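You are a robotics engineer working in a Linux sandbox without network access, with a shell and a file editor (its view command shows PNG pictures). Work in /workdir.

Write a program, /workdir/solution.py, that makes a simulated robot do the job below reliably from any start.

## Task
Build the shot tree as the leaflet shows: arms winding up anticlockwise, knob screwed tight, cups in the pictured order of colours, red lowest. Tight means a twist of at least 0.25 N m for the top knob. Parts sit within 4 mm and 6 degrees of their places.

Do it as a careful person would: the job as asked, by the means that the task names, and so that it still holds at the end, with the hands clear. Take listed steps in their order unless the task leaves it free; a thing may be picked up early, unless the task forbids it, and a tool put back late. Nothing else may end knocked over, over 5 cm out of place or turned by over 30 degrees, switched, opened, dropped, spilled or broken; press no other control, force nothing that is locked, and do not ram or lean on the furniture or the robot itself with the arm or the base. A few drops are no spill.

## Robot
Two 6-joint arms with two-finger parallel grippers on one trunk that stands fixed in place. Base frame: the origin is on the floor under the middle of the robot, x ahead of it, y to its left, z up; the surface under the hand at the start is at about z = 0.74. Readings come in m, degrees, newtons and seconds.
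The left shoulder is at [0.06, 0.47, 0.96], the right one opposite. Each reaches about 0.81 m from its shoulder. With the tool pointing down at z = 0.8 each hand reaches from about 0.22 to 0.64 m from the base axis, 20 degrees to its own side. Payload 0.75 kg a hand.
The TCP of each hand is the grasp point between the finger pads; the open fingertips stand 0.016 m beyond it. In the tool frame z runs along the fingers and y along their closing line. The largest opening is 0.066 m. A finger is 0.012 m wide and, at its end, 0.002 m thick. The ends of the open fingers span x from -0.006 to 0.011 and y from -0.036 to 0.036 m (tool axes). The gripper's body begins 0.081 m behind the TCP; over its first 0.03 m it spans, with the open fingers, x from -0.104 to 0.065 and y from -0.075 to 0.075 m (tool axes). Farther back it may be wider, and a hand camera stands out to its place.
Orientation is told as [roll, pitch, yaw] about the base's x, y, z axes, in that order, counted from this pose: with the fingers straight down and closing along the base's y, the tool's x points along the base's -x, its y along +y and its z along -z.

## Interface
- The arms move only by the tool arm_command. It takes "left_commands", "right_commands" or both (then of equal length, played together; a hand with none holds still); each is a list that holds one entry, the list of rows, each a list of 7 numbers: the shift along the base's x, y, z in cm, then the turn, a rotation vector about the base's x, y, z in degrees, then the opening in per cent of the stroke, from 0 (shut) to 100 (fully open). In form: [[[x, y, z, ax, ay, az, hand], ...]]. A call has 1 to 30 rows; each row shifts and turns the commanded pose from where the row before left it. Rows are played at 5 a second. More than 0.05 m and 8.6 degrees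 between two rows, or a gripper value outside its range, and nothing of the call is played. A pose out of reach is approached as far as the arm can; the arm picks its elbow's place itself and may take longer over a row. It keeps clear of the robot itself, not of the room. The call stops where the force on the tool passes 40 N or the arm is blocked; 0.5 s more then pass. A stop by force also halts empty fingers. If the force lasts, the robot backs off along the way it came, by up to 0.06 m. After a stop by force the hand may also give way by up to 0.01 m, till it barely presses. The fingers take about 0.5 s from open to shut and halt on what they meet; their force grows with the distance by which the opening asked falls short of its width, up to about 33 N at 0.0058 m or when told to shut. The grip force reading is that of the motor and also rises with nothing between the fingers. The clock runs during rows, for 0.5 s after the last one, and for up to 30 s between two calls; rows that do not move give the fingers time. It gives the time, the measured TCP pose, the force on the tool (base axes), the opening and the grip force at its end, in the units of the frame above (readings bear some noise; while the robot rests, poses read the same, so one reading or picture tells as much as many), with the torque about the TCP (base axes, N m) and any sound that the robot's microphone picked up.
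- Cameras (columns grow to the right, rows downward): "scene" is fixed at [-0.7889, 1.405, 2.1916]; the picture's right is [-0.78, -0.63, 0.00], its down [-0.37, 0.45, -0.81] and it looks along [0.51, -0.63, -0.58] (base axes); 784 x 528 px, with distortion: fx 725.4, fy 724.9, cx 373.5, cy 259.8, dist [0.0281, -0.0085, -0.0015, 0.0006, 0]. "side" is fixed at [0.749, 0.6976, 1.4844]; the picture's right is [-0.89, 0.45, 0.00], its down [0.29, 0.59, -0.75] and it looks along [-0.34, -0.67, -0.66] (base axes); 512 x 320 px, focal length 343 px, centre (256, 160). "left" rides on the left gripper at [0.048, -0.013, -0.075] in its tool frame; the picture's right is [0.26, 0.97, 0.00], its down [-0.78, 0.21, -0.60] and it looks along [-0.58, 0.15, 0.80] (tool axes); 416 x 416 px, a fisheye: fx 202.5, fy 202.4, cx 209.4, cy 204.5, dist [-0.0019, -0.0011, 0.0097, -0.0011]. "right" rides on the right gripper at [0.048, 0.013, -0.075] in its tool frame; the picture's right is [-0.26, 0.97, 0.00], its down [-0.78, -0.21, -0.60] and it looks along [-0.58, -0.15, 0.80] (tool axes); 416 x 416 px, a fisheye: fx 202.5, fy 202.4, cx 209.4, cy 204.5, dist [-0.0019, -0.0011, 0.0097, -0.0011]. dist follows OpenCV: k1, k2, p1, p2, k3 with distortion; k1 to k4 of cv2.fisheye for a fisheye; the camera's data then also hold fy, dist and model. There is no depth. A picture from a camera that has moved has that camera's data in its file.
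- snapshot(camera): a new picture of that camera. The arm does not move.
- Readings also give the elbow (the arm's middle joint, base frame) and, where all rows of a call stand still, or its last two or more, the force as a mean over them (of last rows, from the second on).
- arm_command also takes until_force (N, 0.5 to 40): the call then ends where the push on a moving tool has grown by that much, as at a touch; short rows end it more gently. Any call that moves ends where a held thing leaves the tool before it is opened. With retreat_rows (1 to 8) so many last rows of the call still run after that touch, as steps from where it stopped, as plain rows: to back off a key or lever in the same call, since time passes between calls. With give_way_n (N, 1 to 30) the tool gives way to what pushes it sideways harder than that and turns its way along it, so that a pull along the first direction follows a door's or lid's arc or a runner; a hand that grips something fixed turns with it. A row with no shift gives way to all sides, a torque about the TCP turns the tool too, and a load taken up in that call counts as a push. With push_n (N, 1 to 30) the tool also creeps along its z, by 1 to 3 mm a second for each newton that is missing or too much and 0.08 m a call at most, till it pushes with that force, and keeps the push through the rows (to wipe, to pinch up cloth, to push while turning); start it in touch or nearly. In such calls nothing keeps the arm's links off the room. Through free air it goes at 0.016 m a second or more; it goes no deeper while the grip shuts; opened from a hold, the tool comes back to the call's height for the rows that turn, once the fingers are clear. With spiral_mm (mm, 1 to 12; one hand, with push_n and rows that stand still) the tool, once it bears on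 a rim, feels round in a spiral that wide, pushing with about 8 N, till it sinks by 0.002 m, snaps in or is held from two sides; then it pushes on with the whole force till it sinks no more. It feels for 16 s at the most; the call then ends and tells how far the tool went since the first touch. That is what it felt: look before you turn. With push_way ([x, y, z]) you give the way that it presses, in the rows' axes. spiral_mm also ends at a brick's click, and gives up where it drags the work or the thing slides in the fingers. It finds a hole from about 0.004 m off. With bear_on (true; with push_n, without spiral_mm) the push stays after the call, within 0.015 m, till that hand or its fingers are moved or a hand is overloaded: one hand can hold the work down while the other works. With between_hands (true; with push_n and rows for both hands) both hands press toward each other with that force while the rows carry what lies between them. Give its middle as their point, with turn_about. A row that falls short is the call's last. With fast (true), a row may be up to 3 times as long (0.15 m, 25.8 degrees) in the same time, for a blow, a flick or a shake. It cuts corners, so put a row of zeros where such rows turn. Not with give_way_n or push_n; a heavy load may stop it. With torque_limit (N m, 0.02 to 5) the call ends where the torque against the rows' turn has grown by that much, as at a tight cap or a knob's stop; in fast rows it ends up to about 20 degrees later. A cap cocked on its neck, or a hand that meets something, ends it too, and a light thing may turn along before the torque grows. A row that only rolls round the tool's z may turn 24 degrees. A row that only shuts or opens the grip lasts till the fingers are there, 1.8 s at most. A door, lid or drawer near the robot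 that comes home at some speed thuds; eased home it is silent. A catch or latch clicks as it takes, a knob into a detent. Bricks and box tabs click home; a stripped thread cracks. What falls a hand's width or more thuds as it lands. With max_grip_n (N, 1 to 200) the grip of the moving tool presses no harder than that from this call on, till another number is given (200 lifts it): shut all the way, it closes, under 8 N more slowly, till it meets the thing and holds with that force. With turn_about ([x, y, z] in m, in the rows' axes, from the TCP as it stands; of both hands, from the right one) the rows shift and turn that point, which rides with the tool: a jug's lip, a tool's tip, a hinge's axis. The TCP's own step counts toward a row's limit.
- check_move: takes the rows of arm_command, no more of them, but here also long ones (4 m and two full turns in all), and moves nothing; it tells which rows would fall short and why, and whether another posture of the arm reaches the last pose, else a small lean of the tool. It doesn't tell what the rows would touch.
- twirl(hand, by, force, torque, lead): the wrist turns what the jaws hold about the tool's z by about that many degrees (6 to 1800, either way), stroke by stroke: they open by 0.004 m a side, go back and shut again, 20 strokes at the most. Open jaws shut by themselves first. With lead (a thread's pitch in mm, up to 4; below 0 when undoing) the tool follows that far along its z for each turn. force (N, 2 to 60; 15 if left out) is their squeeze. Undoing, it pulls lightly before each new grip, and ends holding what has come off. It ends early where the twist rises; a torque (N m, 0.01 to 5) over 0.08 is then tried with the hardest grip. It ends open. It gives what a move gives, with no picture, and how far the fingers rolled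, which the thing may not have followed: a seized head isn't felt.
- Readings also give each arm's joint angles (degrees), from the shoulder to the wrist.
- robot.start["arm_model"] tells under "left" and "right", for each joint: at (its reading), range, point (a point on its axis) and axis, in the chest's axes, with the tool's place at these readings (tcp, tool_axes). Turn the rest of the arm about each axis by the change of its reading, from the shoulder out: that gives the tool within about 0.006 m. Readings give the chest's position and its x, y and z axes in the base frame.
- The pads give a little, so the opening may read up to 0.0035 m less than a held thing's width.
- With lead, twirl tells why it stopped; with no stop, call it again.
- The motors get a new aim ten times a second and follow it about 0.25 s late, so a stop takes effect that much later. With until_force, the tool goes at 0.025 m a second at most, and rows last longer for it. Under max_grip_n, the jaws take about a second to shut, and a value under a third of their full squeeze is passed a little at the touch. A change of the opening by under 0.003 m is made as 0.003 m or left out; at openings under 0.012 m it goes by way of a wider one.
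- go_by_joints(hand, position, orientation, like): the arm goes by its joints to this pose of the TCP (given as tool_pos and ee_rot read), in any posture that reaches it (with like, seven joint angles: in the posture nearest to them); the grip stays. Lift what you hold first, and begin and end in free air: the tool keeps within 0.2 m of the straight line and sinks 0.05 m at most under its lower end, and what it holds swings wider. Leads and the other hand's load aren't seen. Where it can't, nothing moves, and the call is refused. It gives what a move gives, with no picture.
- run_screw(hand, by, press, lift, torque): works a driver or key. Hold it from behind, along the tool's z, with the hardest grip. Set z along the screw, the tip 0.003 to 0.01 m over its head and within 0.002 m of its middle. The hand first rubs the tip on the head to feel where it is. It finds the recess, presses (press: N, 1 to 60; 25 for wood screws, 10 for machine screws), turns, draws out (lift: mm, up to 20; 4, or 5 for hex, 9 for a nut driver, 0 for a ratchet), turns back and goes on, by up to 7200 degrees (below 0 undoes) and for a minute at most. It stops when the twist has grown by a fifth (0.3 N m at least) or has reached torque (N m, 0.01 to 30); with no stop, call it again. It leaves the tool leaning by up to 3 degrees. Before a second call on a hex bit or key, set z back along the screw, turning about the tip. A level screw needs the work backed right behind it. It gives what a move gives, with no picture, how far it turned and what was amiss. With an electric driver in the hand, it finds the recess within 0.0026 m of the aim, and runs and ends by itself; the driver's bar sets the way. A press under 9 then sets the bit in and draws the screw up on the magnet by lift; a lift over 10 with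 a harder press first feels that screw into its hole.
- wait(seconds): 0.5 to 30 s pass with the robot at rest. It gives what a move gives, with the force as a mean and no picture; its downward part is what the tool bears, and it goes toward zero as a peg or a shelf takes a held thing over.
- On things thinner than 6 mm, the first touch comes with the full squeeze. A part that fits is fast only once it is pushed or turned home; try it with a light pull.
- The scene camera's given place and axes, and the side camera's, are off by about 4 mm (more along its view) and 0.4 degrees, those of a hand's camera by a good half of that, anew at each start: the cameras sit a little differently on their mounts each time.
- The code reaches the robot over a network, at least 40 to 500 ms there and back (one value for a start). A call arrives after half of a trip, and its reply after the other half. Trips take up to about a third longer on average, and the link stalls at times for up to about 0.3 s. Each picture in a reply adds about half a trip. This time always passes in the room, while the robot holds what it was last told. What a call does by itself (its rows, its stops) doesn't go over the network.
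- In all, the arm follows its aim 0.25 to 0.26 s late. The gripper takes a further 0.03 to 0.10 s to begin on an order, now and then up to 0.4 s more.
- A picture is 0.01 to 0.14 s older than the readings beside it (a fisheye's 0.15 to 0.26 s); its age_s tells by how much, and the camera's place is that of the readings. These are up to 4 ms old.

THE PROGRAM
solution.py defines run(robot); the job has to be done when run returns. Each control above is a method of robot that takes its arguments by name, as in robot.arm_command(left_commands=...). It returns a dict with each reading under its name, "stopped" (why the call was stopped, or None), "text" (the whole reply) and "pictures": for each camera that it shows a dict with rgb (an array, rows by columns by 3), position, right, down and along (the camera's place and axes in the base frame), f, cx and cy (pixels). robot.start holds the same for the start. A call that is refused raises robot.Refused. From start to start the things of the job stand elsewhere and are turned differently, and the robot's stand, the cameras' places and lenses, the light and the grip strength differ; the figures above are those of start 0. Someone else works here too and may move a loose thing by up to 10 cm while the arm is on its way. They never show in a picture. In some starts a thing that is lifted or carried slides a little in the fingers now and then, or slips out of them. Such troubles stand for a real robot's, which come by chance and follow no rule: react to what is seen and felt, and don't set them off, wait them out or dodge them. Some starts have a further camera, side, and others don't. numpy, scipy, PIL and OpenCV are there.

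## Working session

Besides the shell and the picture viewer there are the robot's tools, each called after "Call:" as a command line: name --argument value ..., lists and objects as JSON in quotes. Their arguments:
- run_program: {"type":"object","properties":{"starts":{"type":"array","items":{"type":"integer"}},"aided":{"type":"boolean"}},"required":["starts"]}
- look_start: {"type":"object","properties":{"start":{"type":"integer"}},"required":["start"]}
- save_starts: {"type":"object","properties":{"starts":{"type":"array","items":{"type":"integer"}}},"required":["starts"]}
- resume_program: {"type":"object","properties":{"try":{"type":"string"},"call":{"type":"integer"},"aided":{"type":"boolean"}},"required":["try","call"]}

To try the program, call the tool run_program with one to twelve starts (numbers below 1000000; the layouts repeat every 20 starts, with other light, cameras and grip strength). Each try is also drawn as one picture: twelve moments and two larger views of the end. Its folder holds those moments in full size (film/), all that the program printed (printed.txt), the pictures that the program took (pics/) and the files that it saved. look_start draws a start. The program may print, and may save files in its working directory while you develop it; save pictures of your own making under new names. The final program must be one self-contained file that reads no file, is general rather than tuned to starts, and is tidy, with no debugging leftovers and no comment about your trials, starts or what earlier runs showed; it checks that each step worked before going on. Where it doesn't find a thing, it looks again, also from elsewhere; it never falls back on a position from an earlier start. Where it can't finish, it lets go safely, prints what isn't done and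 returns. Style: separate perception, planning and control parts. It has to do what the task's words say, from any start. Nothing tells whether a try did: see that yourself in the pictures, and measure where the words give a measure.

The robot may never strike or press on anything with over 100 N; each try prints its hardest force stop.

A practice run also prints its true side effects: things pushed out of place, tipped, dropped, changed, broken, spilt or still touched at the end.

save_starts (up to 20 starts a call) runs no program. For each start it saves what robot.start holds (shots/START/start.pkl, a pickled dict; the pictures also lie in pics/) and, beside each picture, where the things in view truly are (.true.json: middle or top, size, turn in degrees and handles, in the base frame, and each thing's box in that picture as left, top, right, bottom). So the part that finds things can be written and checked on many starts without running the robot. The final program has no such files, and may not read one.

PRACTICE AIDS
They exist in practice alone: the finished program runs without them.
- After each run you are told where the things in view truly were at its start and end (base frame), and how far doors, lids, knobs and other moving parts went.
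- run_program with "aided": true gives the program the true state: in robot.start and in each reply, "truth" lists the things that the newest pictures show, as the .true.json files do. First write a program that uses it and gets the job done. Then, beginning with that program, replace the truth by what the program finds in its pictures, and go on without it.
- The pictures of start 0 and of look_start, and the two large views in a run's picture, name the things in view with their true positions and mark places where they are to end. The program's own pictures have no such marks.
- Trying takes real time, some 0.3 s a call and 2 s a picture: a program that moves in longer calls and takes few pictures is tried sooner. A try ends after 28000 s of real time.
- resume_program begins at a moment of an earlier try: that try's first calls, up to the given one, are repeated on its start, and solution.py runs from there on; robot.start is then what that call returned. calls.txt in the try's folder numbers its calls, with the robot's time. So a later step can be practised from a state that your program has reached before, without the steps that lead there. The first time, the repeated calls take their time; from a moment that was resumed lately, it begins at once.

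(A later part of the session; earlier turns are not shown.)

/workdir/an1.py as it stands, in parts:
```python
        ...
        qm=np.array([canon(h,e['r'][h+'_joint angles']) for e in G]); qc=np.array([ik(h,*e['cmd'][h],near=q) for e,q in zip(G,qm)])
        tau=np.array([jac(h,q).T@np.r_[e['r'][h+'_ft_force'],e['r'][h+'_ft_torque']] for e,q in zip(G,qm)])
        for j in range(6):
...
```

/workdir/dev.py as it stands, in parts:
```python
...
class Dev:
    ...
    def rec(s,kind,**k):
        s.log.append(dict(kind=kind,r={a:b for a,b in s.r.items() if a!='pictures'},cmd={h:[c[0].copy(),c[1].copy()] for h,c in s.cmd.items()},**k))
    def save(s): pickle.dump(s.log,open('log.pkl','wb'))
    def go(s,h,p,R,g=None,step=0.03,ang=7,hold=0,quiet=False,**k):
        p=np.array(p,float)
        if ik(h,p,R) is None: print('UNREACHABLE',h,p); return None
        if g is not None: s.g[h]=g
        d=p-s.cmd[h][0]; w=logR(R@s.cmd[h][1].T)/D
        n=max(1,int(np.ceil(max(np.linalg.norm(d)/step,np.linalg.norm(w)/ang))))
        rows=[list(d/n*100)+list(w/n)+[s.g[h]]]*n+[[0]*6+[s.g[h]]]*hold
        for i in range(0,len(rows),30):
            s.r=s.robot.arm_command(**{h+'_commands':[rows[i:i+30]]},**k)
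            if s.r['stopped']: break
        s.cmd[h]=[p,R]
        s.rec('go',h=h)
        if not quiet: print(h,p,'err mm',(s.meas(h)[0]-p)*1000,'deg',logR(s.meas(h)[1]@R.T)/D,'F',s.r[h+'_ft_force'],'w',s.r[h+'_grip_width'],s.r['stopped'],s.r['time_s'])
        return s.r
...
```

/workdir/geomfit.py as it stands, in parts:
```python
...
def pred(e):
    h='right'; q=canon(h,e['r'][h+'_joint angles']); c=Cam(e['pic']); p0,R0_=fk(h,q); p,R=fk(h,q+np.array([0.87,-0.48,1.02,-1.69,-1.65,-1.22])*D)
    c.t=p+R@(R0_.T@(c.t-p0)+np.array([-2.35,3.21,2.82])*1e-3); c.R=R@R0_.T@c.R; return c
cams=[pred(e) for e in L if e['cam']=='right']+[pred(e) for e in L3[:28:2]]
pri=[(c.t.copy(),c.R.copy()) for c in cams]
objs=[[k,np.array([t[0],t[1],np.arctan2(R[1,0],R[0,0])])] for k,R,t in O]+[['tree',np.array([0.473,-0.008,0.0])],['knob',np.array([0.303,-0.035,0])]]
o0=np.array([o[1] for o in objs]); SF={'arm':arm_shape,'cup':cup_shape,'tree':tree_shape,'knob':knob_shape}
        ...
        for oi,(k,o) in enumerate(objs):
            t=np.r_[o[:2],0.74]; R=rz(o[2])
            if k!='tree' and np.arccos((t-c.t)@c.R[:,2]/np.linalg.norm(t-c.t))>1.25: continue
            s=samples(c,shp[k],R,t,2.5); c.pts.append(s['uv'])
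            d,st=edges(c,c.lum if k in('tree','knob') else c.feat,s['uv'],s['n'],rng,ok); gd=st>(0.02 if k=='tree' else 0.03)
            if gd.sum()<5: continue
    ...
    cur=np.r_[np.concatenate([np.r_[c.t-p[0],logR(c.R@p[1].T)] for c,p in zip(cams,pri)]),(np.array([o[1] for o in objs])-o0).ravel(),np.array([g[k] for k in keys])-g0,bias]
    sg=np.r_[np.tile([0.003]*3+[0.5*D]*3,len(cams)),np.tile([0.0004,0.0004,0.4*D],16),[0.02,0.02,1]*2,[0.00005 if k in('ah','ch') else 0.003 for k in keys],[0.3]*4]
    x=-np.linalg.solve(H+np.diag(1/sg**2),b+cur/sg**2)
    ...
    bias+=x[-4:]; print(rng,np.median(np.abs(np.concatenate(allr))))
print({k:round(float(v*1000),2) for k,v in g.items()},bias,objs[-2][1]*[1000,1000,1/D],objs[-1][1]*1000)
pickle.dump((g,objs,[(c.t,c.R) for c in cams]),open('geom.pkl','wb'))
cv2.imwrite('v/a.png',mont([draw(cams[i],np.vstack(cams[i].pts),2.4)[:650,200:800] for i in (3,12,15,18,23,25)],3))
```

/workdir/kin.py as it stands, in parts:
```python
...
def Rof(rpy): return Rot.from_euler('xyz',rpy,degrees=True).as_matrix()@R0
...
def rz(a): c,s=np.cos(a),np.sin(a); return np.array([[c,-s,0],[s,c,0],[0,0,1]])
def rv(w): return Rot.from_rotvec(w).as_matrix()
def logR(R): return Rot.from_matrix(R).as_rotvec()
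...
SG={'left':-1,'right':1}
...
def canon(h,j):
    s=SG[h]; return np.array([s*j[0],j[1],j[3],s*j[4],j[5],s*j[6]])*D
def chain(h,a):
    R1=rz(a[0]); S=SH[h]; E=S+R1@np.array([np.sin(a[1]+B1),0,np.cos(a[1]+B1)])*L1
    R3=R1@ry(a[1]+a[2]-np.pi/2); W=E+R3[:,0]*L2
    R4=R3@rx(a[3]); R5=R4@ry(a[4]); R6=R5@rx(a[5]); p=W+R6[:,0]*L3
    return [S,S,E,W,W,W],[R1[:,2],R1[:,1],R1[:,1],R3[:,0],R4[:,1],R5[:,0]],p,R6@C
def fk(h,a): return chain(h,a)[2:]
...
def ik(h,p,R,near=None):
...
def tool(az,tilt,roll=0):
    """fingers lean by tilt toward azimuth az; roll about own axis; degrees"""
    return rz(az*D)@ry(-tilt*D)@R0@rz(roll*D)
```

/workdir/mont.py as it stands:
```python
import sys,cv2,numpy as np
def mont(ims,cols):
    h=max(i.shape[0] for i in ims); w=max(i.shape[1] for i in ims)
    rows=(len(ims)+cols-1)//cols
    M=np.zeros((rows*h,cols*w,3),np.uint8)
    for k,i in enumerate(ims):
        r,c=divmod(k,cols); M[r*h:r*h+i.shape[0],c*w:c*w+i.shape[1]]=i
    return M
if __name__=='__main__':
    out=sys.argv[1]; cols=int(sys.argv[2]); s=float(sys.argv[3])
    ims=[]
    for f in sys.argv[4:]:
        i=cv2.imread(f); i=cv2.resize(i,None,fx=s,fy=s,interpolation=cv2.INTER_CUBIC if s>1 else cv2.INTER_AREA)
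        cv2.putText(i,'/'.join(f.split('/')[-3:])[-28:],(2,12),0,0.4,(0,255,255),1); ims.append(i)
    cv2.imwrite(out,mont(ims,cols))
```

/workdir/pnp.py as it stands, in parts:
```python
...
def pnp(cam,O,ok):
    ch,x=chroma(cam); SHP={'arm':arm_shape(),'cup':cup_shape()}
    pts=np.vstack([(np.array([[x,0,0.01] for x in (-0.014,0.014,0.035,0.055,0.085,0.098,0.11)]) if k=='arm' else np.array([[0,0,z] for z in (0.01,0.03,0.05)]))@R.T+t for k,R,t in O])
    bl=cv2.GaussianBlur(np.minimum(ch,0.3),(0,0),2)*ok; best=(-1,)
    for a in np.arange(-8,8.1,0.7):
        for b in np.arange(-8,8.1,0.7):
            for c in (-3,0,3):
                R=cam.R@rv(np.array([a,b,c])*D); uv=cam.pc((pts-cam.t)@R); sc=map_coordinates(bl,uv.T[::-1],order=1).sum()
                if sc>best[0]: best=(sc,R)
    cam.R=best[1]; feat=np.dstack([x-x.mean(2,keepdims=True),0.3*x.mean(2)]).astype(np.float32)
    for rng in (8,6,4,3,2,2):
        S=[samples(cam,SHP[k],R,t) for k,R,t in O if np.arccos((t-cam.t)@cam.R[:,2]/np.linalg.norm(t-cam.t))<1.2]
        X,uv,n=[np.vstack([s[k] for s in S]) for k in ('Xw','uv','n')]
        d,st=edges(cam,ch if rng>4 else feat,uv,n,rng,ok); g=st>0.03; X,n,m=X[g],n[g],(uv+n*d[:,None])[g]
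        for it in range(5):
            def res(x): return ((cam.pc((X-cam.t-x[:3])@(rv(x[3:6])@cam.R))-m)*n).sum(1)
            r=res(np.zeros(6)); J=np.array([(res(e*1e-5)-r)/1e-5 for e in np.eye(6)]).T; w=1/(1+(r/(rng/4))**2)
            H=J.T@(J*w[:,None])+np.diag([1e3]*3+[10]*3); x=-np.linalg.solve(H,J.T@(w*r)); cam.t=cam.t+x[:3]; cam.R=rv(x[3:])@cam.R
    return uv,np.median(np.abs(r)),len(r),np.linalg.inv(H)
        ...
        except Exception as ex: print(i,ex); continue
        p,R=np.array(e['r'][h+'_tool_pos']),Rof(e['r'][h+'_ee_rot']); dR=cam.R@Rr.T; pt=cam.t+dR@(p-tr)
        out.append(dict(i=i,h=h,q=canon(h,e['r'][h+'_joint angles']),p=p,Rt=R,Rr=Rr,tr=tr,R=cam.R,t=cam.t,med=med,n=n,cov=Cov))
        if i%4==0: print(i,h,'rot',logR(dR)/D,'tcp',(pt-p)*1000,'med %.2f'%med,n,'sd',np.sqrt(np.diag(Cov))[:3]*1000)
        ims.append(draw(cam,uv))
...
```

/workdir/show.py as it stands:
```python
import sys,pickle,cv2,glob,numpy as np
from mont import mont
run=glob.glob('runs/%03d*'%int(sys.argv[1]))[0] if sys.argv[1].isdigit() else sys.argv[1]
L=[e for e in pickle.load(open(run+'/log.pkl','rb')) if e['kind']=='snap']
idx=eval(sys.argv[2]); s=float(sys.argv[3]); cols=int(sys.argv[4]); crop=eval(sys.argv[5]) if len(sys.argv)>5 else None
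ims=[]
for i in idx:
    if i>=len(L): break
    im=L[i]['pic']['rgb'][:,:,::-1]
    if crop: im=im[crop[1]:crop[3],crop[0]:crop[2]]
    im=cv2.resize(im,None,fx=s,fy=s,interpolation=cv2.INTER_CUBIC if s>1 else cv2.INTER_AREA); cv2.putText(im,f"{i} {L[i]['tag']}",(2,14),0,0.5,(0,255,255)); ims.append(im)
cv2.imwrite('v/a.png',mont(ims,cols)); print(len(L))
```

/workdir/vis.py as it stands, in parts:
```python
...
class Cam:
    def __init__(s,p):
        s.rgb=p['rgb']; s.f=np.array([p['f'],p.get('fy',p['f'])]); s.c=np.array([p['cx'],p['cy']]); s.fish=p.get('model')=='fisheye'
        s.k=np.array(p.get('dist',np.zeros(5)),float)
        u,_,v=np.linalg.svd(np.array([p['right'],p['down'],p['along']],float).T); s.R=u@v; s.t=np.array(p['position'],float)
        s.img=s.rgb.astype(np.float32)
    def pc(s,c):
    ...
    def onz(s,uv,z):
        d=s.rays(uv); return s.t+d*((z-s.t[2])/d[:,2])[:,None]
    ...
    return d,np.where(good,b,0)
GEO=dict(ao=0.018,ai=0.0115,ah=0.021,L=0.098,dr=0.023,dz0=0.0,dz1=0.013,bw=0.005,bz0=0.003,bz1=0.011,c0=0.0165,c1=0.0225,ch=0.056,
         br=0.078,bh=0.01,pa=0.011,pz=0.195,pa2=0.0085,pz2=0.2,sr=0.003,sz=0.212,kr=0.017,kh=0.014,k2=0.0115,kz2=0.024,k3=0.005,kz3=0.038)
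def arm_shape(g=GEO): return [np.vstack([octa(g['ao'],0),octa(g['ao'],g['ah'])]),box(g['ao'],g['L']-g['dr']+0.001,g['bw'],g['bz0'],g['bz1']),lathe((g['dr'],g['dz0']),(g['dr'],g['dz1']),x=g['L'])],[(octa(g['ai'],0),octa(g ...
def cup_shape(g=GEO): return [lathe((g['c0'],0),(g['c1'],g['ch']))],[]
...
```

View /workdir/v/a.png

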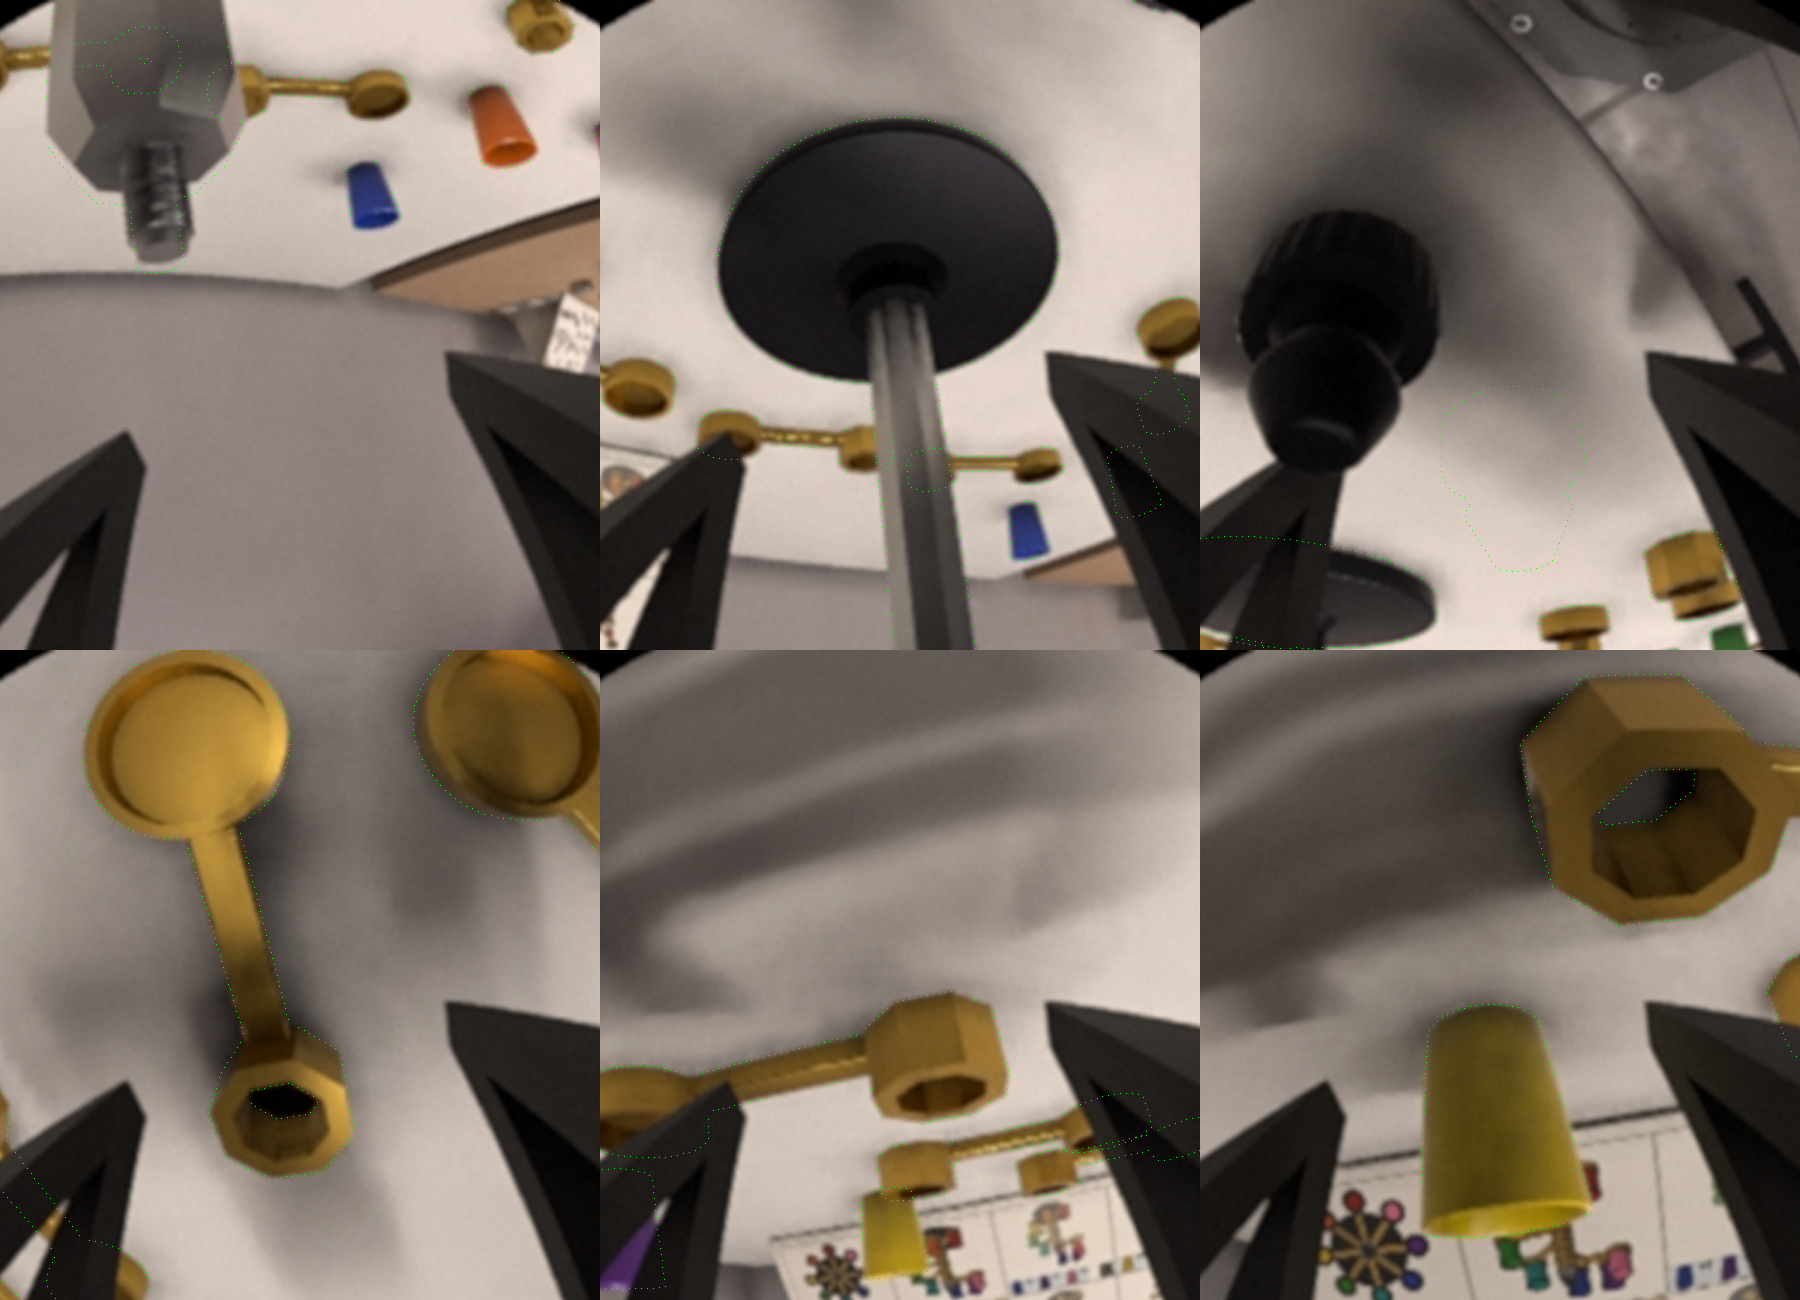

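```bash
cd /workdir; python3 - <<'E'
s=open('vis.py').read()
s=s.replace("s.img=s.rgb.astype(np.float32)","s.img=(s.rgb.astype(np.float32)/255)**2.2")
i=s.index("GEO=dict"); j=s.index("def arm_shape")
s=s[:i]+"""GEO=dict(ao=0.018,ai=0.0122,ah=0.021,L=0.098,dr=0.023,dz0=0.0,dz1=0.0135,bw=0.0058,bz0=0.0,bz1=0.008,c0=0.017,c1=0.0224,ch=0.056,
         br=0.078,bh=0.012,pa=0.012,pz=0.194,pa2=0.009,pz2=0.2,sr=0.003,sz=0.214,kr=0.018,kh=0.013,k2=0.013,kz2=0.0245,k3=0.007,kz3=0.037)
"""+s[j:]
open('vis.py','w').write(s)
s=open('geomfit.py').read()
s=s.replace("['tree',np.array([0.473,-0.008,0.0])],['knob',np.array([0.303,-0.035,0])]]","['tree',np.array([0.465,-0.010,0.0])],['knob',np.array([0.2936,-0.0353,0])],['knob',np.array([0.2936,-0.0353,0])]]\nobjs[-1][1][:2]=cams[15].onz([[70+(1187-1092)/1.3,160/1.3]],0.745)[0,:2]; print(objs[-1])")
s=s.replace("[0.02,0.02,1]*2","[0.02,0.02,1]*3").replace("            t=np.r_[o[:2],0.74]; R=rz(o[2])\n","            t=np.r_[o[:2],0.74]; R=rz(o[2])\n            if k=='knob' and (oi==18)!=(14<=ci<26): continue\n")
s=s.replace("gd=st>(0.02 if k=='tree' else 0.03)","gd=st>0.012").replace("objs[-2][1]*[1000,1000,1/D],objs[-1][1]*1000","[o[1]*[1000,1000,1/D] for o in objs[-3:]]")
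s=s.replace("(3,12,15,18,23,25)],3))","(2,3,15)],3))")
open('geomfit.py','w').write(s)
s=open('pnp.py').read()
s=s.replace("-8,8.1,0.7","-11,11.1,0.7").replace("(-3,0,3)","(-8,-4,0,4,8)").replace("g=st>0.03","g=st>0.02").replace("if i%4==0: print","if i%400==399: print")
open('pnp.py','w').write(s)
E
python3 pnp.py runs/003_start5 runs/003_start0; python3 geomfit.py | tail -3;  python3 an4.py | grep -v "off cost\|all cost"
```

```text
2 0.14575026481240178
2 0.14487920811847643
{'ao': 18.04, 'ai': 12.35, 'ah': 20.95, 'L': 97.87, 'dr': 22.97, 'dz0': -0.22, 'dz1': 13.79, 'bw': 5.14, 'bz0': -0.46, 'bz1': 8.32, 'c0': 17.07, 'c1': 22.7, 'ch': 56.08, 'br': 77.76, 'bh': 12.25, 'pa': 12.04, 'pz': 194.57, 'pa2': 9.01, 'pz2': 200.68, 'sr': 3.84, 'sz': 214.01, 'kr': 18.16, 'kh': 13.14, 'k2': 12.23, 'kz2': 28.73, 'k3': 7.85, 'kz3': 36.51} [ 0.2   0.11 -0.02 -0.01] [array([464.94, -10.27,  -0.96]), array([293.73, -35.67, -10.52]), array([285.69, -94.07,  -7.63])]
['003_start0'] left off+cam cost 401 rms [1.83 1.58 0.8  0.26 0.3  0.32]
    off [ 1.31 -0.93  1.55 -4.3  -2.15  1.24] cam [ 0.73  0.23  0.75 -0.15 -0.    0.02] 
    sag [-0.  0.  0. -0.  0. -0.] bl [-0. -0.  0.  0.  0. -0.] base [-0.  0. -0.  0. -0.  0.]
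['003_start0'] left off+cam+sag cost 356 rms [1.59 1.58 0.72 0.24 0.27 0.32]
['003_start0'] left all+base cost 287 rms [1.02 1.12 0.75 0.19 0.2  0.31]
    off [ 1.31  1.14 -0.95 -4.3  -1.81  1.24] cam [ 0.78 -0.06  1.93 -0.19  0.04 -0.  ] 
    sag [-0.   -0.47  4.33 -6.74 -4.76 -1.05] bl [-0.    0.05 -0.04  0.15 -0.02 -1.04] base [-5.46  3.14  0.69 -0.5  -0.91  0.01]
['003_start0'] right off+cam cost 400 rms [1.57 1.55 0.86 0.22 0.3  0.36]
    off [ 0.76 -0.4   1.08 -1.47 -1.73 -1.37] cam [-2.72  3.    3.13  0.13 -0.17 -0.05] 
    sag [-0.  0.  0.  0. -0. -0.] bl [-0. -0.  0.  0. -0. -0.] base [-0.  0. -0. -0. -0.  0.]
['003_start0'] right off+cam+sag cost 380 rms [1.41 1.56 0.86 0.23 0.28 0.36]
['003_start0'] right all+base cost 314 rms [1.04 1.18 0.89 0.21 0.25 0.35]
    off [ 0.48  0.38 -0.77 -1.45 -1.19 -1.62] cam [-2.37  2.89  2.29  0.16 -0.13 -0.07] 
    sag [-0.   -0.27  2.53 18.29 -0.69 -0.17] bl [-0.    0.02 -0.03 -0.34 -0.16 -0.16] base [-5.12 -0.25 -2.52 -0.02 -0.12  0.  ]
['003_start5'] left off+cam cost 1751 rms [9.31 3.68 3.79 0.63 2.34 1.97]
    off [-2.49  0.31  0.1   5.9  -0.9   2.38] cam [ 0.13  0.23 -1.94 -0.3  -0.06 -0.01] 
    sag [-0.  0.  0.  0.  0.  0.] bl [0. 0. 0. 0. 0. 0.] base [-0. -0. -0.  0. -0. -0.]
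['003_start5'] left off+cam+sag cost 1710 rms [9.35 3.66 3.96 0.63 2.3  1.97]
['003_start5'] left all+base cost 1438 rms [9.17 2.52 3.63 0.49 2.29 1.94]
    off [-1.5  -0.53 -0.94  5.53 -0.67  3.4 ] cam [ 0.02  0.84 -0.19 -0.35 -0.04  0.  ] 
    sag [ -0.     0.26   3.67  10.36 -10.41   0.95] bl [-0.   -0.02 -0.04 -0.19  0.33  0.97] base [-4.32 -6.89 -1.86  0.47  0.05 -0.01]
['003_start5'] right off+cam cost 5873 rms [3.93 2.58 2.12 0.42 3.78 1.08]
    off [ 0.14  1.41 -1.64 -1.29  2.74  1.96] cam [-2.21  1.25  1.93  0.25  0.39 -0.03] 
    sag [-0.  0.  0.  0.  0. -0.] bl [ 0.  0. -0. -0.  0. -0.] base [ 0.  0. -0.  0.  0.  0.]
['003_start5'] right off+cam+sag cost 5441 rms [4.66 2.03 1.64 0.46 3.7  1.07]
['003_start5'] right all+base cost 4696 rms [4.68 2.09 2.43 0.46 3.55 0.99]
    off [ 0.37 -0.25 -6.16 -2.77  2.06  2.56] cam [-2.93  1.37  7.44  0.25  0.58  0.01] 
    sag [  0.    -0.17  24.72  57.37 -66.76   1.56] bl [-0.   -0.01 -0.25 -0.6   1.88  1.6 ] base [7.04 5.3  2.94 1.57 0.65 0.  ]
```

View /workdir/v/a.png

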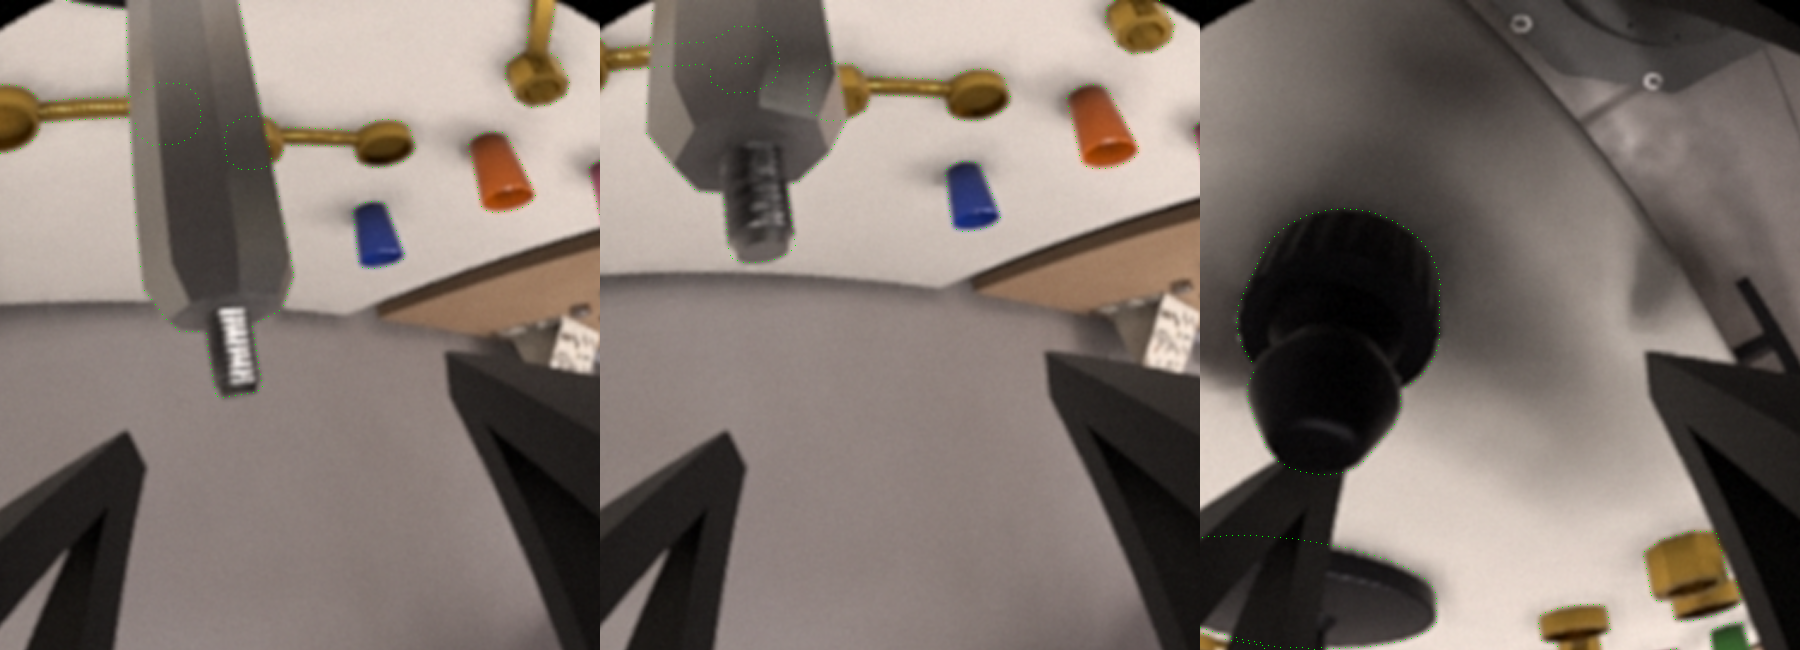

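```bash
cd /workdir; cat > dev2.py <<'E'
import pickle,sys
from kin import *
np.set_printoptions(precision=2,suppress=True,linewidth=200)
def grav(h,q,m=(0.5,1,0.05,0.0)):
    P,A,p,R=chain(h,q); t=np.zeros(6)
    for j in range(6):
        v=m[0]*(P[2]-P[j])*(j<2)+m[1]*(P[3]-P[j])*(j<3)+m[2]*R[:,2]+m[3]*R[:,0]
        t[j]=-np.cross(A[j],v)[2]
    return t
SAG=np.array([0,2.3,1.3,7,7,0])*D
def fric(h,q): return (np.array([0.16,0.5,0.4,0.16,0.27,0.25])+np.array([0,1.15,0,0,0,0])*np.abs(grav(h,q)))*D
def bias(h,q): return SAG*grav(h,q)
CAL={'right':(np.array([0.76,-0.4,1.08,-1.47,-1.73,-1.37])*D,np.zeros(3)),'left':(np.array([1.31,-0.93,1.55,-4.3,-2.15,1.24])*D,np.zeros(3))}
class Hand:
    def __init__(s,d,h):
        s.d,s.h=d,h; s.g=100; s.off,s.shift=CAL[h]; s.c=s.q()-bias(h,s.q())
    def q(s):
        r=s.d.r; return ik(s.h,np.array(r[s.h+'_tool_pos']),Rof(r[s.h+'_ee_rot']),near=canon(s.h,r[s.h+'_joint angles']))
    def pose(s): p,R=fk(s.h,s.q()+s.off); return p+s.shift,R
    def solve(s,p,R,near=None):
        q=ik(s.h,np.array(p)-s.shift,R,near=None if near is None else near+s.off)
        assert q is not None,('unreachable',p)
        return q-s.off
    def send(s,cs,**k):
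        rows=[]; p0,R0_=fk(s.h,s.c)
        for c in cs:
            p,R=fk(s.h,c); w=logR(R@R0_.T)/D; n=max(1,int(np.ceil(max(np.linalg.norm(p-p0)/0.049,np.linalg.norm(w)/8.5))))
            rows+=[list((p-p0)*100/n)+list(w/n)+[s.g]]*n; p0,R0_=p,R
        for i in range(0,len(rows),30):
            s.d.r=s.d.robot.arm_command(**{s.h+'_commands':[rows[i:i+30]]},**k)
            if s.d.r['stopped']: break
        s.c=cs[-1]
    def follow(s,qs,hold=1,relax=True,gain=0.5,**k):
        q0=s.q(); cs=[]; st=np.zeros(6)
        for q in qs:
            dq=q-q0; mv=np.abs(dq)>0.04*D; st=np.where(mv,np.sign(dq)*fric(s.h,q),st); q0=np.where(mv,q,q0); cs.append(q-bias(s.h,q)+st)
        cs+=[cs[-1]]*hold
        if relax: cs.append(qs[-1]-bias(s.h,qs[-1]))
        qa=s.q(); s.send(cs,**k); e=s.q()-qs[-1]
        s.c=s.c+e*(1 if s.d.r['stopped'] else gain)
        s.d.rec('go',h=s.h,qa=qa,qd=qs[-1],qm=s.q(),hold=hold)
        return e
    def line(s,p,R,step=0.02,ang=6,g=None,tag='',**k):
        if g is not None: s.g=g
        p0,R0_=s.pose(); p=np.array(p,float); w=logR(R@R0_.T); n=max(1,int(np.ceil(max(np.linalg.norm(p-p0)/step,np.linalg.norm(w)/D/ang)))); q=s.q(); qs=[]
        for i in range(1,n+1): q=s.solve(p0+(p-p0)*i/n,rv(w*i/n)@R0_,q); qs.append(q)
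        e=s.follow(qs,**k); s.report(p,R,tag)
    def joints(s,p,R,g=None,tag='',**k):
        if g is not None: s.g=g
        q0=s.q(); q=s.solve(p,R); n=max(1,int(np.ceil(np.abs(q-q0).max()/D/6)))
        s.follow([q0+(q-q0)*i/n for i in range(1,n+1)],**k); s.report(p,R,tag)
    def report(s,p,R,tag=''):
        pm,Rm=s.pose(); r=s.d.r
        print(tag,s.h[0],'p',pm*1000,'err',(pm-p)*1000,logR(Rm@R.T)/D,'F',r[s.h+'_ft_force'],'T',r[s.h+'_ft_torque'],'w',r[s.h+'_grip_width'],r[s.h+'_gripper_force'],r['stopped'] or '',r['time_s'],[l for l in r['text'].split('\n') if 'sound' in l or 'heard' in l] or '')
    def grip(s,g,n=2,**k):
        s.g=g; s.send([s.c]*n,**k); s.report(*s.pose(),'grip'); s.d.rec('grip',h=s.h)
class Dev:
    def __init__(s,robot):
        s.robot=robot; s.r=robot.start; s.log=[]; s.H={h:Hand(s,h) for h in SG}
    def rec(s,kind,**k): s.log.append(dict(kind=kind,r={a:b for a,b in s.r.items() if a!='pictures'},**k))
    def snap(s,c,tag=''):
        r=s.robot.snapshot(camera=c); s.rec('snap',cam=c,pic=r['pictures'][c],tag=tag,truth=r.get('truth')); s.truth=r.get('truth'); return r['pictures'][c]
def main(robot,f):
    d=Dev(robot); out=sys.stdout; sys.stdout=open('out.txt','w',buffering=1)
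    try: f(d)
    finally: pickle.dump(d.log,open('log.pkl','wb')); sys.stdout=out
E
cat > solution.py <<'E'
import sys; sys.path.insert(0,'/workdir')
from dev2 import *
def f(d):
    L,R=d.H['left'],d.H['right']; rng=np.random.default_rng(0)
    L.joints([0.2,0.3,1.0],tool(0,0))
    P=np.array([0.465,-0.010,0.74]); T=tool(45,40); u=np.array([.707,.707,0])
    p=P+[0,0,0.26]
    R.joints(p,T)
    for hold in (0,1,2):
        for k in range(10):
            R.line(p+rng.normal(size=3)*0.002,rv(rng.normal(size=3)*0.5*D)@T,hold=hold,tag=f'h{hold}')
    R.line(P+[0,0,0.17]-u*0.05,T); R.line(P+[0,0,0.17],T); R.line(P+[0,0,0.17],T)
    d.snap('right'); d.snap('side'); R.grip(0); d.snap('right')
    for k in range(1,5): R.line(P+[0,0,0.17+k*0.003],T,gain=0,relax=False,tag='lift')
    d.snap('side')
    R.line(P+[0,0,0.17],T,gain=0)
    for k in range(1,6): R.line(P+[0,0,0.17]-u*0.004*k,T,gain=0,relax=False,tag='pull')
    d.snap('side'); R.grip(100);  d.snap('right'); d.snap('side')
def run(robot): main(robot,f)
E
```

```text
(no output)
```

Call:
run_program --starts '[0]'

```text
start 0: the program ran to its end; ended at 59 s after 54 calls; force stops 0; side effects: none; picture: runs/006_start0/film.png
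truly, at the start (base frame, m): tree arm middle [0.305, 0.145, 0.75], turned 78.0 degrees; red shot cup middle [0.278, -0.439, 0.768], turned -15.0 degrees; tree arm middle [0.301, -0.27, 0.75], turned -52.0 degrees; orange shot cup middle [0.51, 0.302, 0.768], turned 92.0 degrees; tree arm middle [0.416, 0.19, 0.75], turned -120.0 degrees; yellow shot cup middle [0.608, -0.3, 0.768], turned 170.0 degrees; tree arm middle [0.409, -0.277, 0.75], turned -97.0 degrees; green shot cup middle [0.347, 0.368, 0.768], turned -111.0 degrees; tree arm middle [0.621, 0.022, 0.75], turned -72.0 degrees; teal shot cup middle [0.375, -0.423, 0.768], turned 168.0 degrees; tree arm middle [0.528, -0.207, 0.75], turned 90.0 degrees; blue shot cup middle [0.651, 0.315, 0.768], turned 21.0 degrees; tree arm middle [0.586, 0.186, 0.75], turned 117.0 degrees; purple shot cup middle [0.466, -0.402, 0.768], turned 168.0 degrees; tree arm middle [0.603, -0.14, 0.75], turned 86.0 degrees; pink shot cup middle [0.437, 0.42, 0.768], turned 134.0 degrees
truly, at the end (base frame, m): tree arm middle [0.305, 0.145, 0.75], turned 78.0 degrees; red shot cup middle [0.278, -0.439, 0.768], turned -15.0 degrees; tree arm middle [0.301, -0.27, 0.75], turned -52.0 degrees; orange shot cup middle [0.51, 0.302, 0.768], turned 92.0 degrees; tree arm middle [0.416, 0.19, 0.75], turned -120.0 degrees; yellow shot cup middle [0.608, -0.3, 0.768], turned 170.0 degrees; tree arm middle [0.409, -0.277, 0.75], turned -97.0 degrees; green shot cup middle [0.347, 0.368, 0.768], turned -111.0 degrees; tree arm middle [0.621, 0.022, 0.75], turned -72.0 degrees; teal shot cup middle [0.375, -0.423, 0.768], turned 168.0 degrees; tree arm middle [0.528, -0.207, 0.75], turned 90.0 degrees; blue shot cup middle [0.651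, 0.315, 0.768], turned 21.0 degrees; tree arm middle [0.586, 0.186, 0.75], turned 117.0 degrees; purple shot cup middle [0.466, -0.402, 0.768], turned 168.0 degrees; tree arm middle [0.603, -0.14, 0.75], turned 86.0 degrees; pink shot cup middle [0.437, 0.42, 0.768], turned 134.0 degrees
```

```bash
cd /workdir; cut -c1-190 runs/006_start0/out.txt | sed 's/p \[[^]]*\] //' ; python3 show.py 6 "range(9)" 0.9 4
```

```text
 l err [ 0.6  -0.32 -2.32] [-0.05  0.14 -0.  ] F [2.6, -2.5, -0.3] T [-0.07, -0.02, -0.01] w 0.066 0.0  2.4 
 r err [ 0.37 -0.83 -3.15] [-0.24  0.01 -0.18] F [-0.8, -2.1, -0.9] T [-0.05, 0.02, -0.02] w 0.066 0.0  5.1 
h0 r err [-0.09  1.21 -3.54] [-0.05  0.11  0.19] F [2.3, 3.2, 1.0] T [-0.1, 0.09, 0.05] w 0.066 0.1  6.2 
h0 r err [ 0.32 -1.02  6.42] [ 0.27 -0.34 -0.35] F [-3.1, -4.3, -1.4] T [0.11, -0.03, -0.01] w 0.066 0.1  7.2 
h0 r err [ 0.5   2.16 -6.71] [-0.39  0.2   0.05] F [3.1, 3.3, -0.7] T [0.0, -0.02, 0.03] w 0.066 0.0  8.2 
h0 r err [-1.32 -0.25 -4.5 ] [-0.44  0.26  0.2 ] F [0.0, 0.7, -0.7] T [-0.04, 0.02, -0.03] w 0.066 0.1  9.2 
h0 r err [ 0.12 -0.88  1.35] [ 0.05  0.08 -0.39] F [0.7, 0.0, -0.6] T [0.02, 0.05, 0.0] w 0.066 0.0  10.2 
h0 r err [ 1.23  1.12 -2.48] [-0.3   0.11  0.27] F [3.2, 4.1, 0.1] T [-0.09, 0.03, -0.03] w 0.066 0.0  11.2 
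h0 r err [-0.05  0.17 -3.22] [ 0.03  0.09 -0.29] F [4.1, 4.1, 0.3] T [-0.05, 0.12, -0.03] w 0.066 0.0  12.2 
h0 r err [-3.03 -1.08 12.47] [ 0.64 -0.55  0.29] F [-4.5, -4.4, -1.4] T [0.0, -0.07, 0.04] w 0.066 0.1  13.2 
h0 r err [ 1.53 -1.65  3.31] [ 0.41 -0.19 -0.03] F [-1.2, -0.2, 0.3] T [-0.08, 0.11, 0.04] w 0.066 0.0  14.2 
h0 r err [ 1.62  1.34 -8.76] [-0.55  0.49  0.03] F [1.7, 1.1, -0.7] T [0.05, -0.05, -0.02] w 0.066 0.1  15.1 
h1 r err [-1.39  1.2  -1.43] [-0.17 -0.19 -0.08] F [2.3, 3.8, 0.0] T [-0.13, 0.06, -0.02] w 0.066 0.2  16.3 
h1 r err [-0.75 -0.84  3.16] [ 0.03  0.04 -0.04] F [-1.5, -0.6, -0.8] T [-0.07, 0.01, 0.0] w 0.066 0.2  17.5 
h1 r err [ 0.75  1.03 -2.7 ] [ 0.06 -0.11 -0.02] F [1.0, 2.3, -0.1] T [-0.01, -0.02, 0.06] w 0.066 0.1  18.7 
h1 r err [ 0.3  -1.05  2.23] [ 0.18 -0.   -0.1 ] F [0.3, 0.2, 0.1] T [-0.06, -0.03, 0.0] w 0.066 0.0  19.9 
h1 r err [ 0.18  1.52 -1.25] [-0.09  0.06  0.08] F [1.2, 0.7, -0.5] T [-0.03, -0.02, -0.01] w 0.066 0.1  21.1 
h1 r err [-0.35 -1.2   1.09] [-0.14  0.05 -0.2 ] F [-1.8, -2.3, -1.0] T [0.02, -0.04, 0.0] w 0.066 0.1  22.3 
h1 r err [ 0.45  0.57 -1.04] [ 0.16 -0.07  0.32] F [1.0, 0.6, -0.5] T [0.06, -0.02, -0.03] w 0.066 0.0  23.5 
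h1 r err [-0.04 -1.28 -1.2 ] [-0.13  0.02 -0.2 ] F [2.3, 1.7, 0.0] T [-0.09, 0.04, -0.01] w 0.066 0.0  24.6 
h1 r err [0.7  0.06 0.61] [ 0.22 -0.16  0.03] F [1.8, 2.7, 0.4] T [-0.07, 0.02, -0.02] w 0.066 0.0  25.8 
h1 r err [-1.12 -0.27  0.98] [-0.07  0.1  -0.01] F [-1.6, -1.1, -1.3] T [-0.01, -0.01, -0.02] w 0.066 0.0  27.0 
h2 r err [ 0.58 -1.12  1.35] [-0.11 -0.2  -0.11] F [-2.7, -3.1, -2.1] T [0.09, -0.02, 0.01] w 0.066 0.0  28.4 
h2 r err [-0.44  1.67 -1.58] [0.   0.15 0.22] F [0.0, 0.2, 0.0] T [0.06, -0.03, 0.01] w 0.066 0.0  29.8 
h2 r err [-0.47 -0.23  1.75] [-0.06 -0.02  0.28] F [-2.0, -2.0, -1.7] T [0.04, -0.09, -0.03] w 0.066 0.0  31.2 
h2 r err [ 1.28  0.19 -0.93] [ 0.05 -0.01 -0.39] F [2.1, 0.8, -0.3] T [0.05, -0.01, 0.01] w 0.066 0.1  32.6 
h2 r err [-0.21  0.67  0.45] [-0.05  0.01 -0.04] F [1.5, 1.9, -0.4] T [-0.01, 0.01, 0.0] w 0.066 0.0  34.1 
h2 r err [ 0.49 -0.26  0.77] [-0.16  0.12  0.2 ] F [-0.3, 0.1, -1.1] T [0.03, -0.06, -0.02] w 0.066 0.0  35.5 
h2 r err [ 0.43 -1.01  1.8 ] [ 0.13 -0.05  0.15] F [0.7, 0.6, 0.6] T [-0.05, 0.06, 0.01] w 0.066 0.1  36.8 
h2 r err [ 0.76 -1.25 -1.68] [ 0.11 -0.03  0.06] F [1.0, 1.4, 0.7] T [-0.06, 0.02, 0.04] w 0.066 0.0  38.2 
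h2 r err [-1.02  1.08  0.65] [0.04 0.11 0.06] F [1.0, 1.5, 0.9] T [-0.04, 0.02, -0.01] w 0.066 0.2  39.6 
h2 r err [ 0.69 -0.21 -1.9 ] [-0.03 -0.13 -0.27] F [2.3, 2.0, -0.1] T [0.03, 0.02, 0.02] w 0.066 0.0  41.0 
 r err [-1.29  0.93 -0.18] [ 0.17 -0.11  0.07] F [2.4, 2.9, -0.7] T [-0.13, 0.04, 0.0] w 0.066 0.1  43.0 
 r err [-0.27 -2.11  1.49] [-0.26  0.02 -0.02] F [-0.6, -1.5, -0.3] T [-0.04, 0.05, -0.02] w 0.066 0.1  44.6 
 r err [ 0.59 -0.09  0.71] [ 0.11  0.08 -0.26] F [-0.8, -0.6, 0.0] T [0.07, -0.05, 0.0] w 0.066 0.0  45.8 
grip r err [0. 0. 0.] [0. 0. 0.] F [-1.9, -2.8, -0.9] T [0.01, -0.25, -0.13] w 0.0238 32.7  47.2 
lift r err [ 1.05 -1.01 -1.81] [-0.09  0.18 -0.24] F [4.9, 3.5, -10.0] T [0.22, -0.14, -0.04] w 0.0238 32.7  48.3 
lift r err [ 0.96 -1.1  -4.81] [-0.15  0.25 -0.34] F [4.3, 3.0, -9.0] T [0.37, -0.22, -0.04] w 0.0238 32.9  49.3 
lift r err [ 0.69 -1.21 -7.62] [-0.34  0.35 -0.31] F [5.5, 3.6, -9.7] T [0.38, -0.27, -0.05] w 0.0238 32.4  50.3 
lift r err [  0.23  -1.43 -10.44] [-0.48  0.49 -0.32] F [5.9, 4.0, -10.6] T [0.4, -0.25, -0.04] w 0.0238 33.8  51.3 
 r err [ 1.17 -0.88  1.01] [ 0.12 -0.17 -0.09] F [-0.9, -2.6, 3.3] T [0.27, -0.19, 0.1] w 0.0238 33.5  52.6 
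pull r err [3.18 1.29 1.44] [ 0.41 -0.58 -0.12] F [11.5, 10.3, -1.4] T [-0.18, 0.14, 0.02] w 0.0238 33.6  53.6 
pull r err [3.59 1.77 2.83] [ 0.54 -0.6  -0.04] F [12.3, 12.0, -2.0] T [0.2, -0.26, -0.02] w 0.0239 33.2  54.6 
pull r err [4.08 1.88 4.12] [ 0.73 -0.56 -0.3 ] F [12.7, 10.9, -2.7] T [0.18, -0.19, 0.01] w 0.0239 33.5  55.6 
pull r err [4.76 2.39 5.32] [ 0.87 -0.71 -0.28] F [12.9, 12.1, -2.2] T [0.28, -0.15, -0.1] w 0.0239 33.1  56.5 
pull r err [4.95 2.58 6.81] [ 1.   -0.85 -0.17] F [13.6, 11.7, -1.8] T [0.28, -0.13, -0.06] w 0.0238 33.1  57.5 
grip r err [0. 0. 0.] [0. 0. 0.] F [2.7, 4.6, -0.5] T [-0.06, 0.0, 0.02] w 0.0658 0.1  58.8 
7
```

View /workdir/v/a.png

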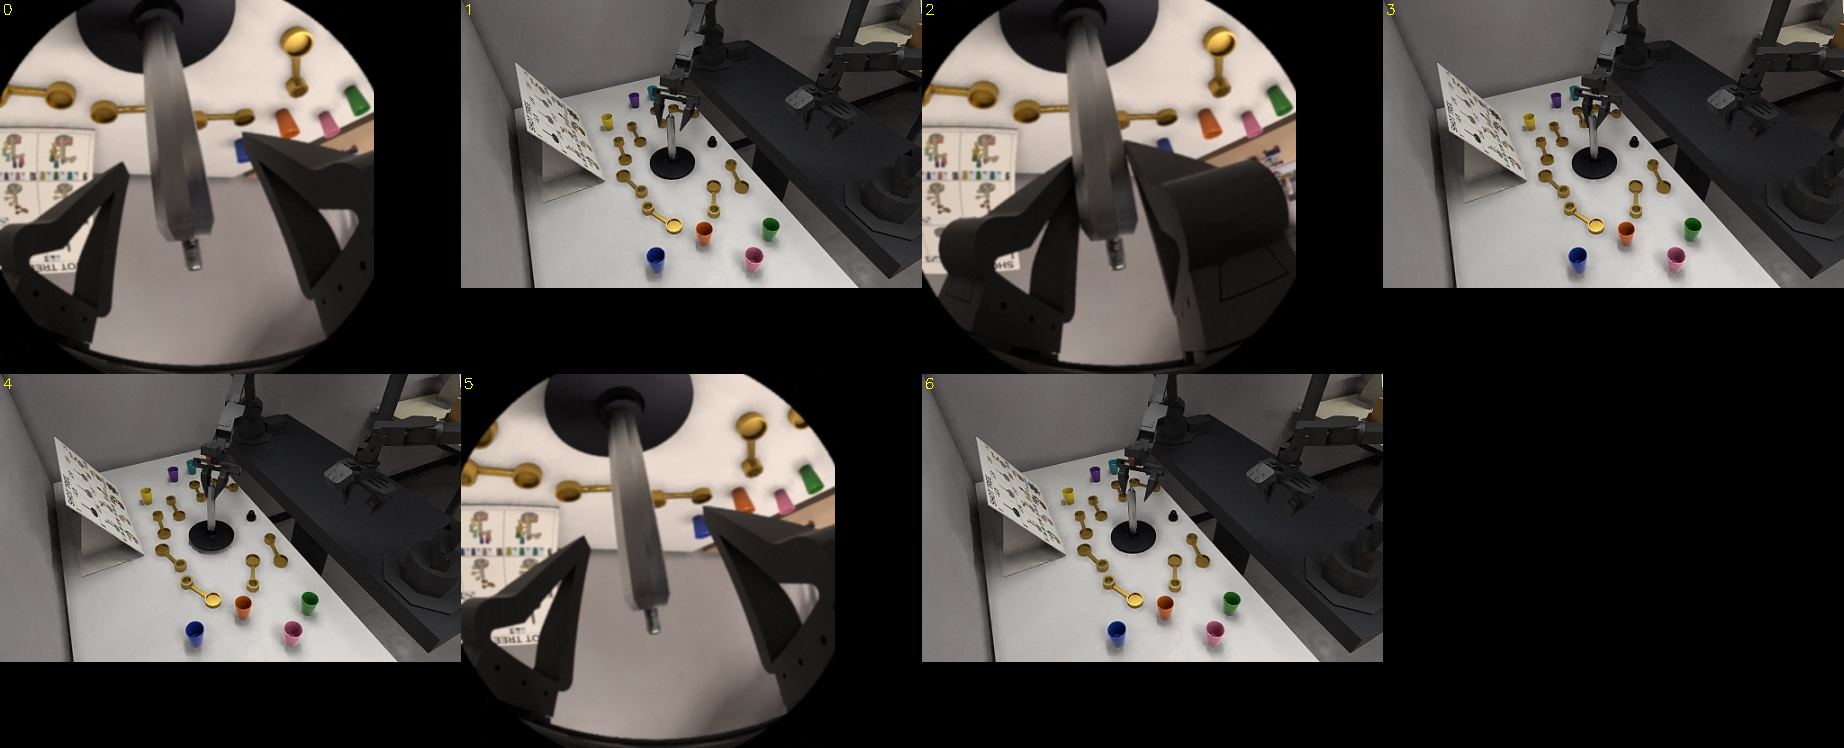

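```bash
cd /workdir; python3 show.py 6 "[1,3,4,6]" 4 4 "(180,60,290,210)"
```

```text
7
```

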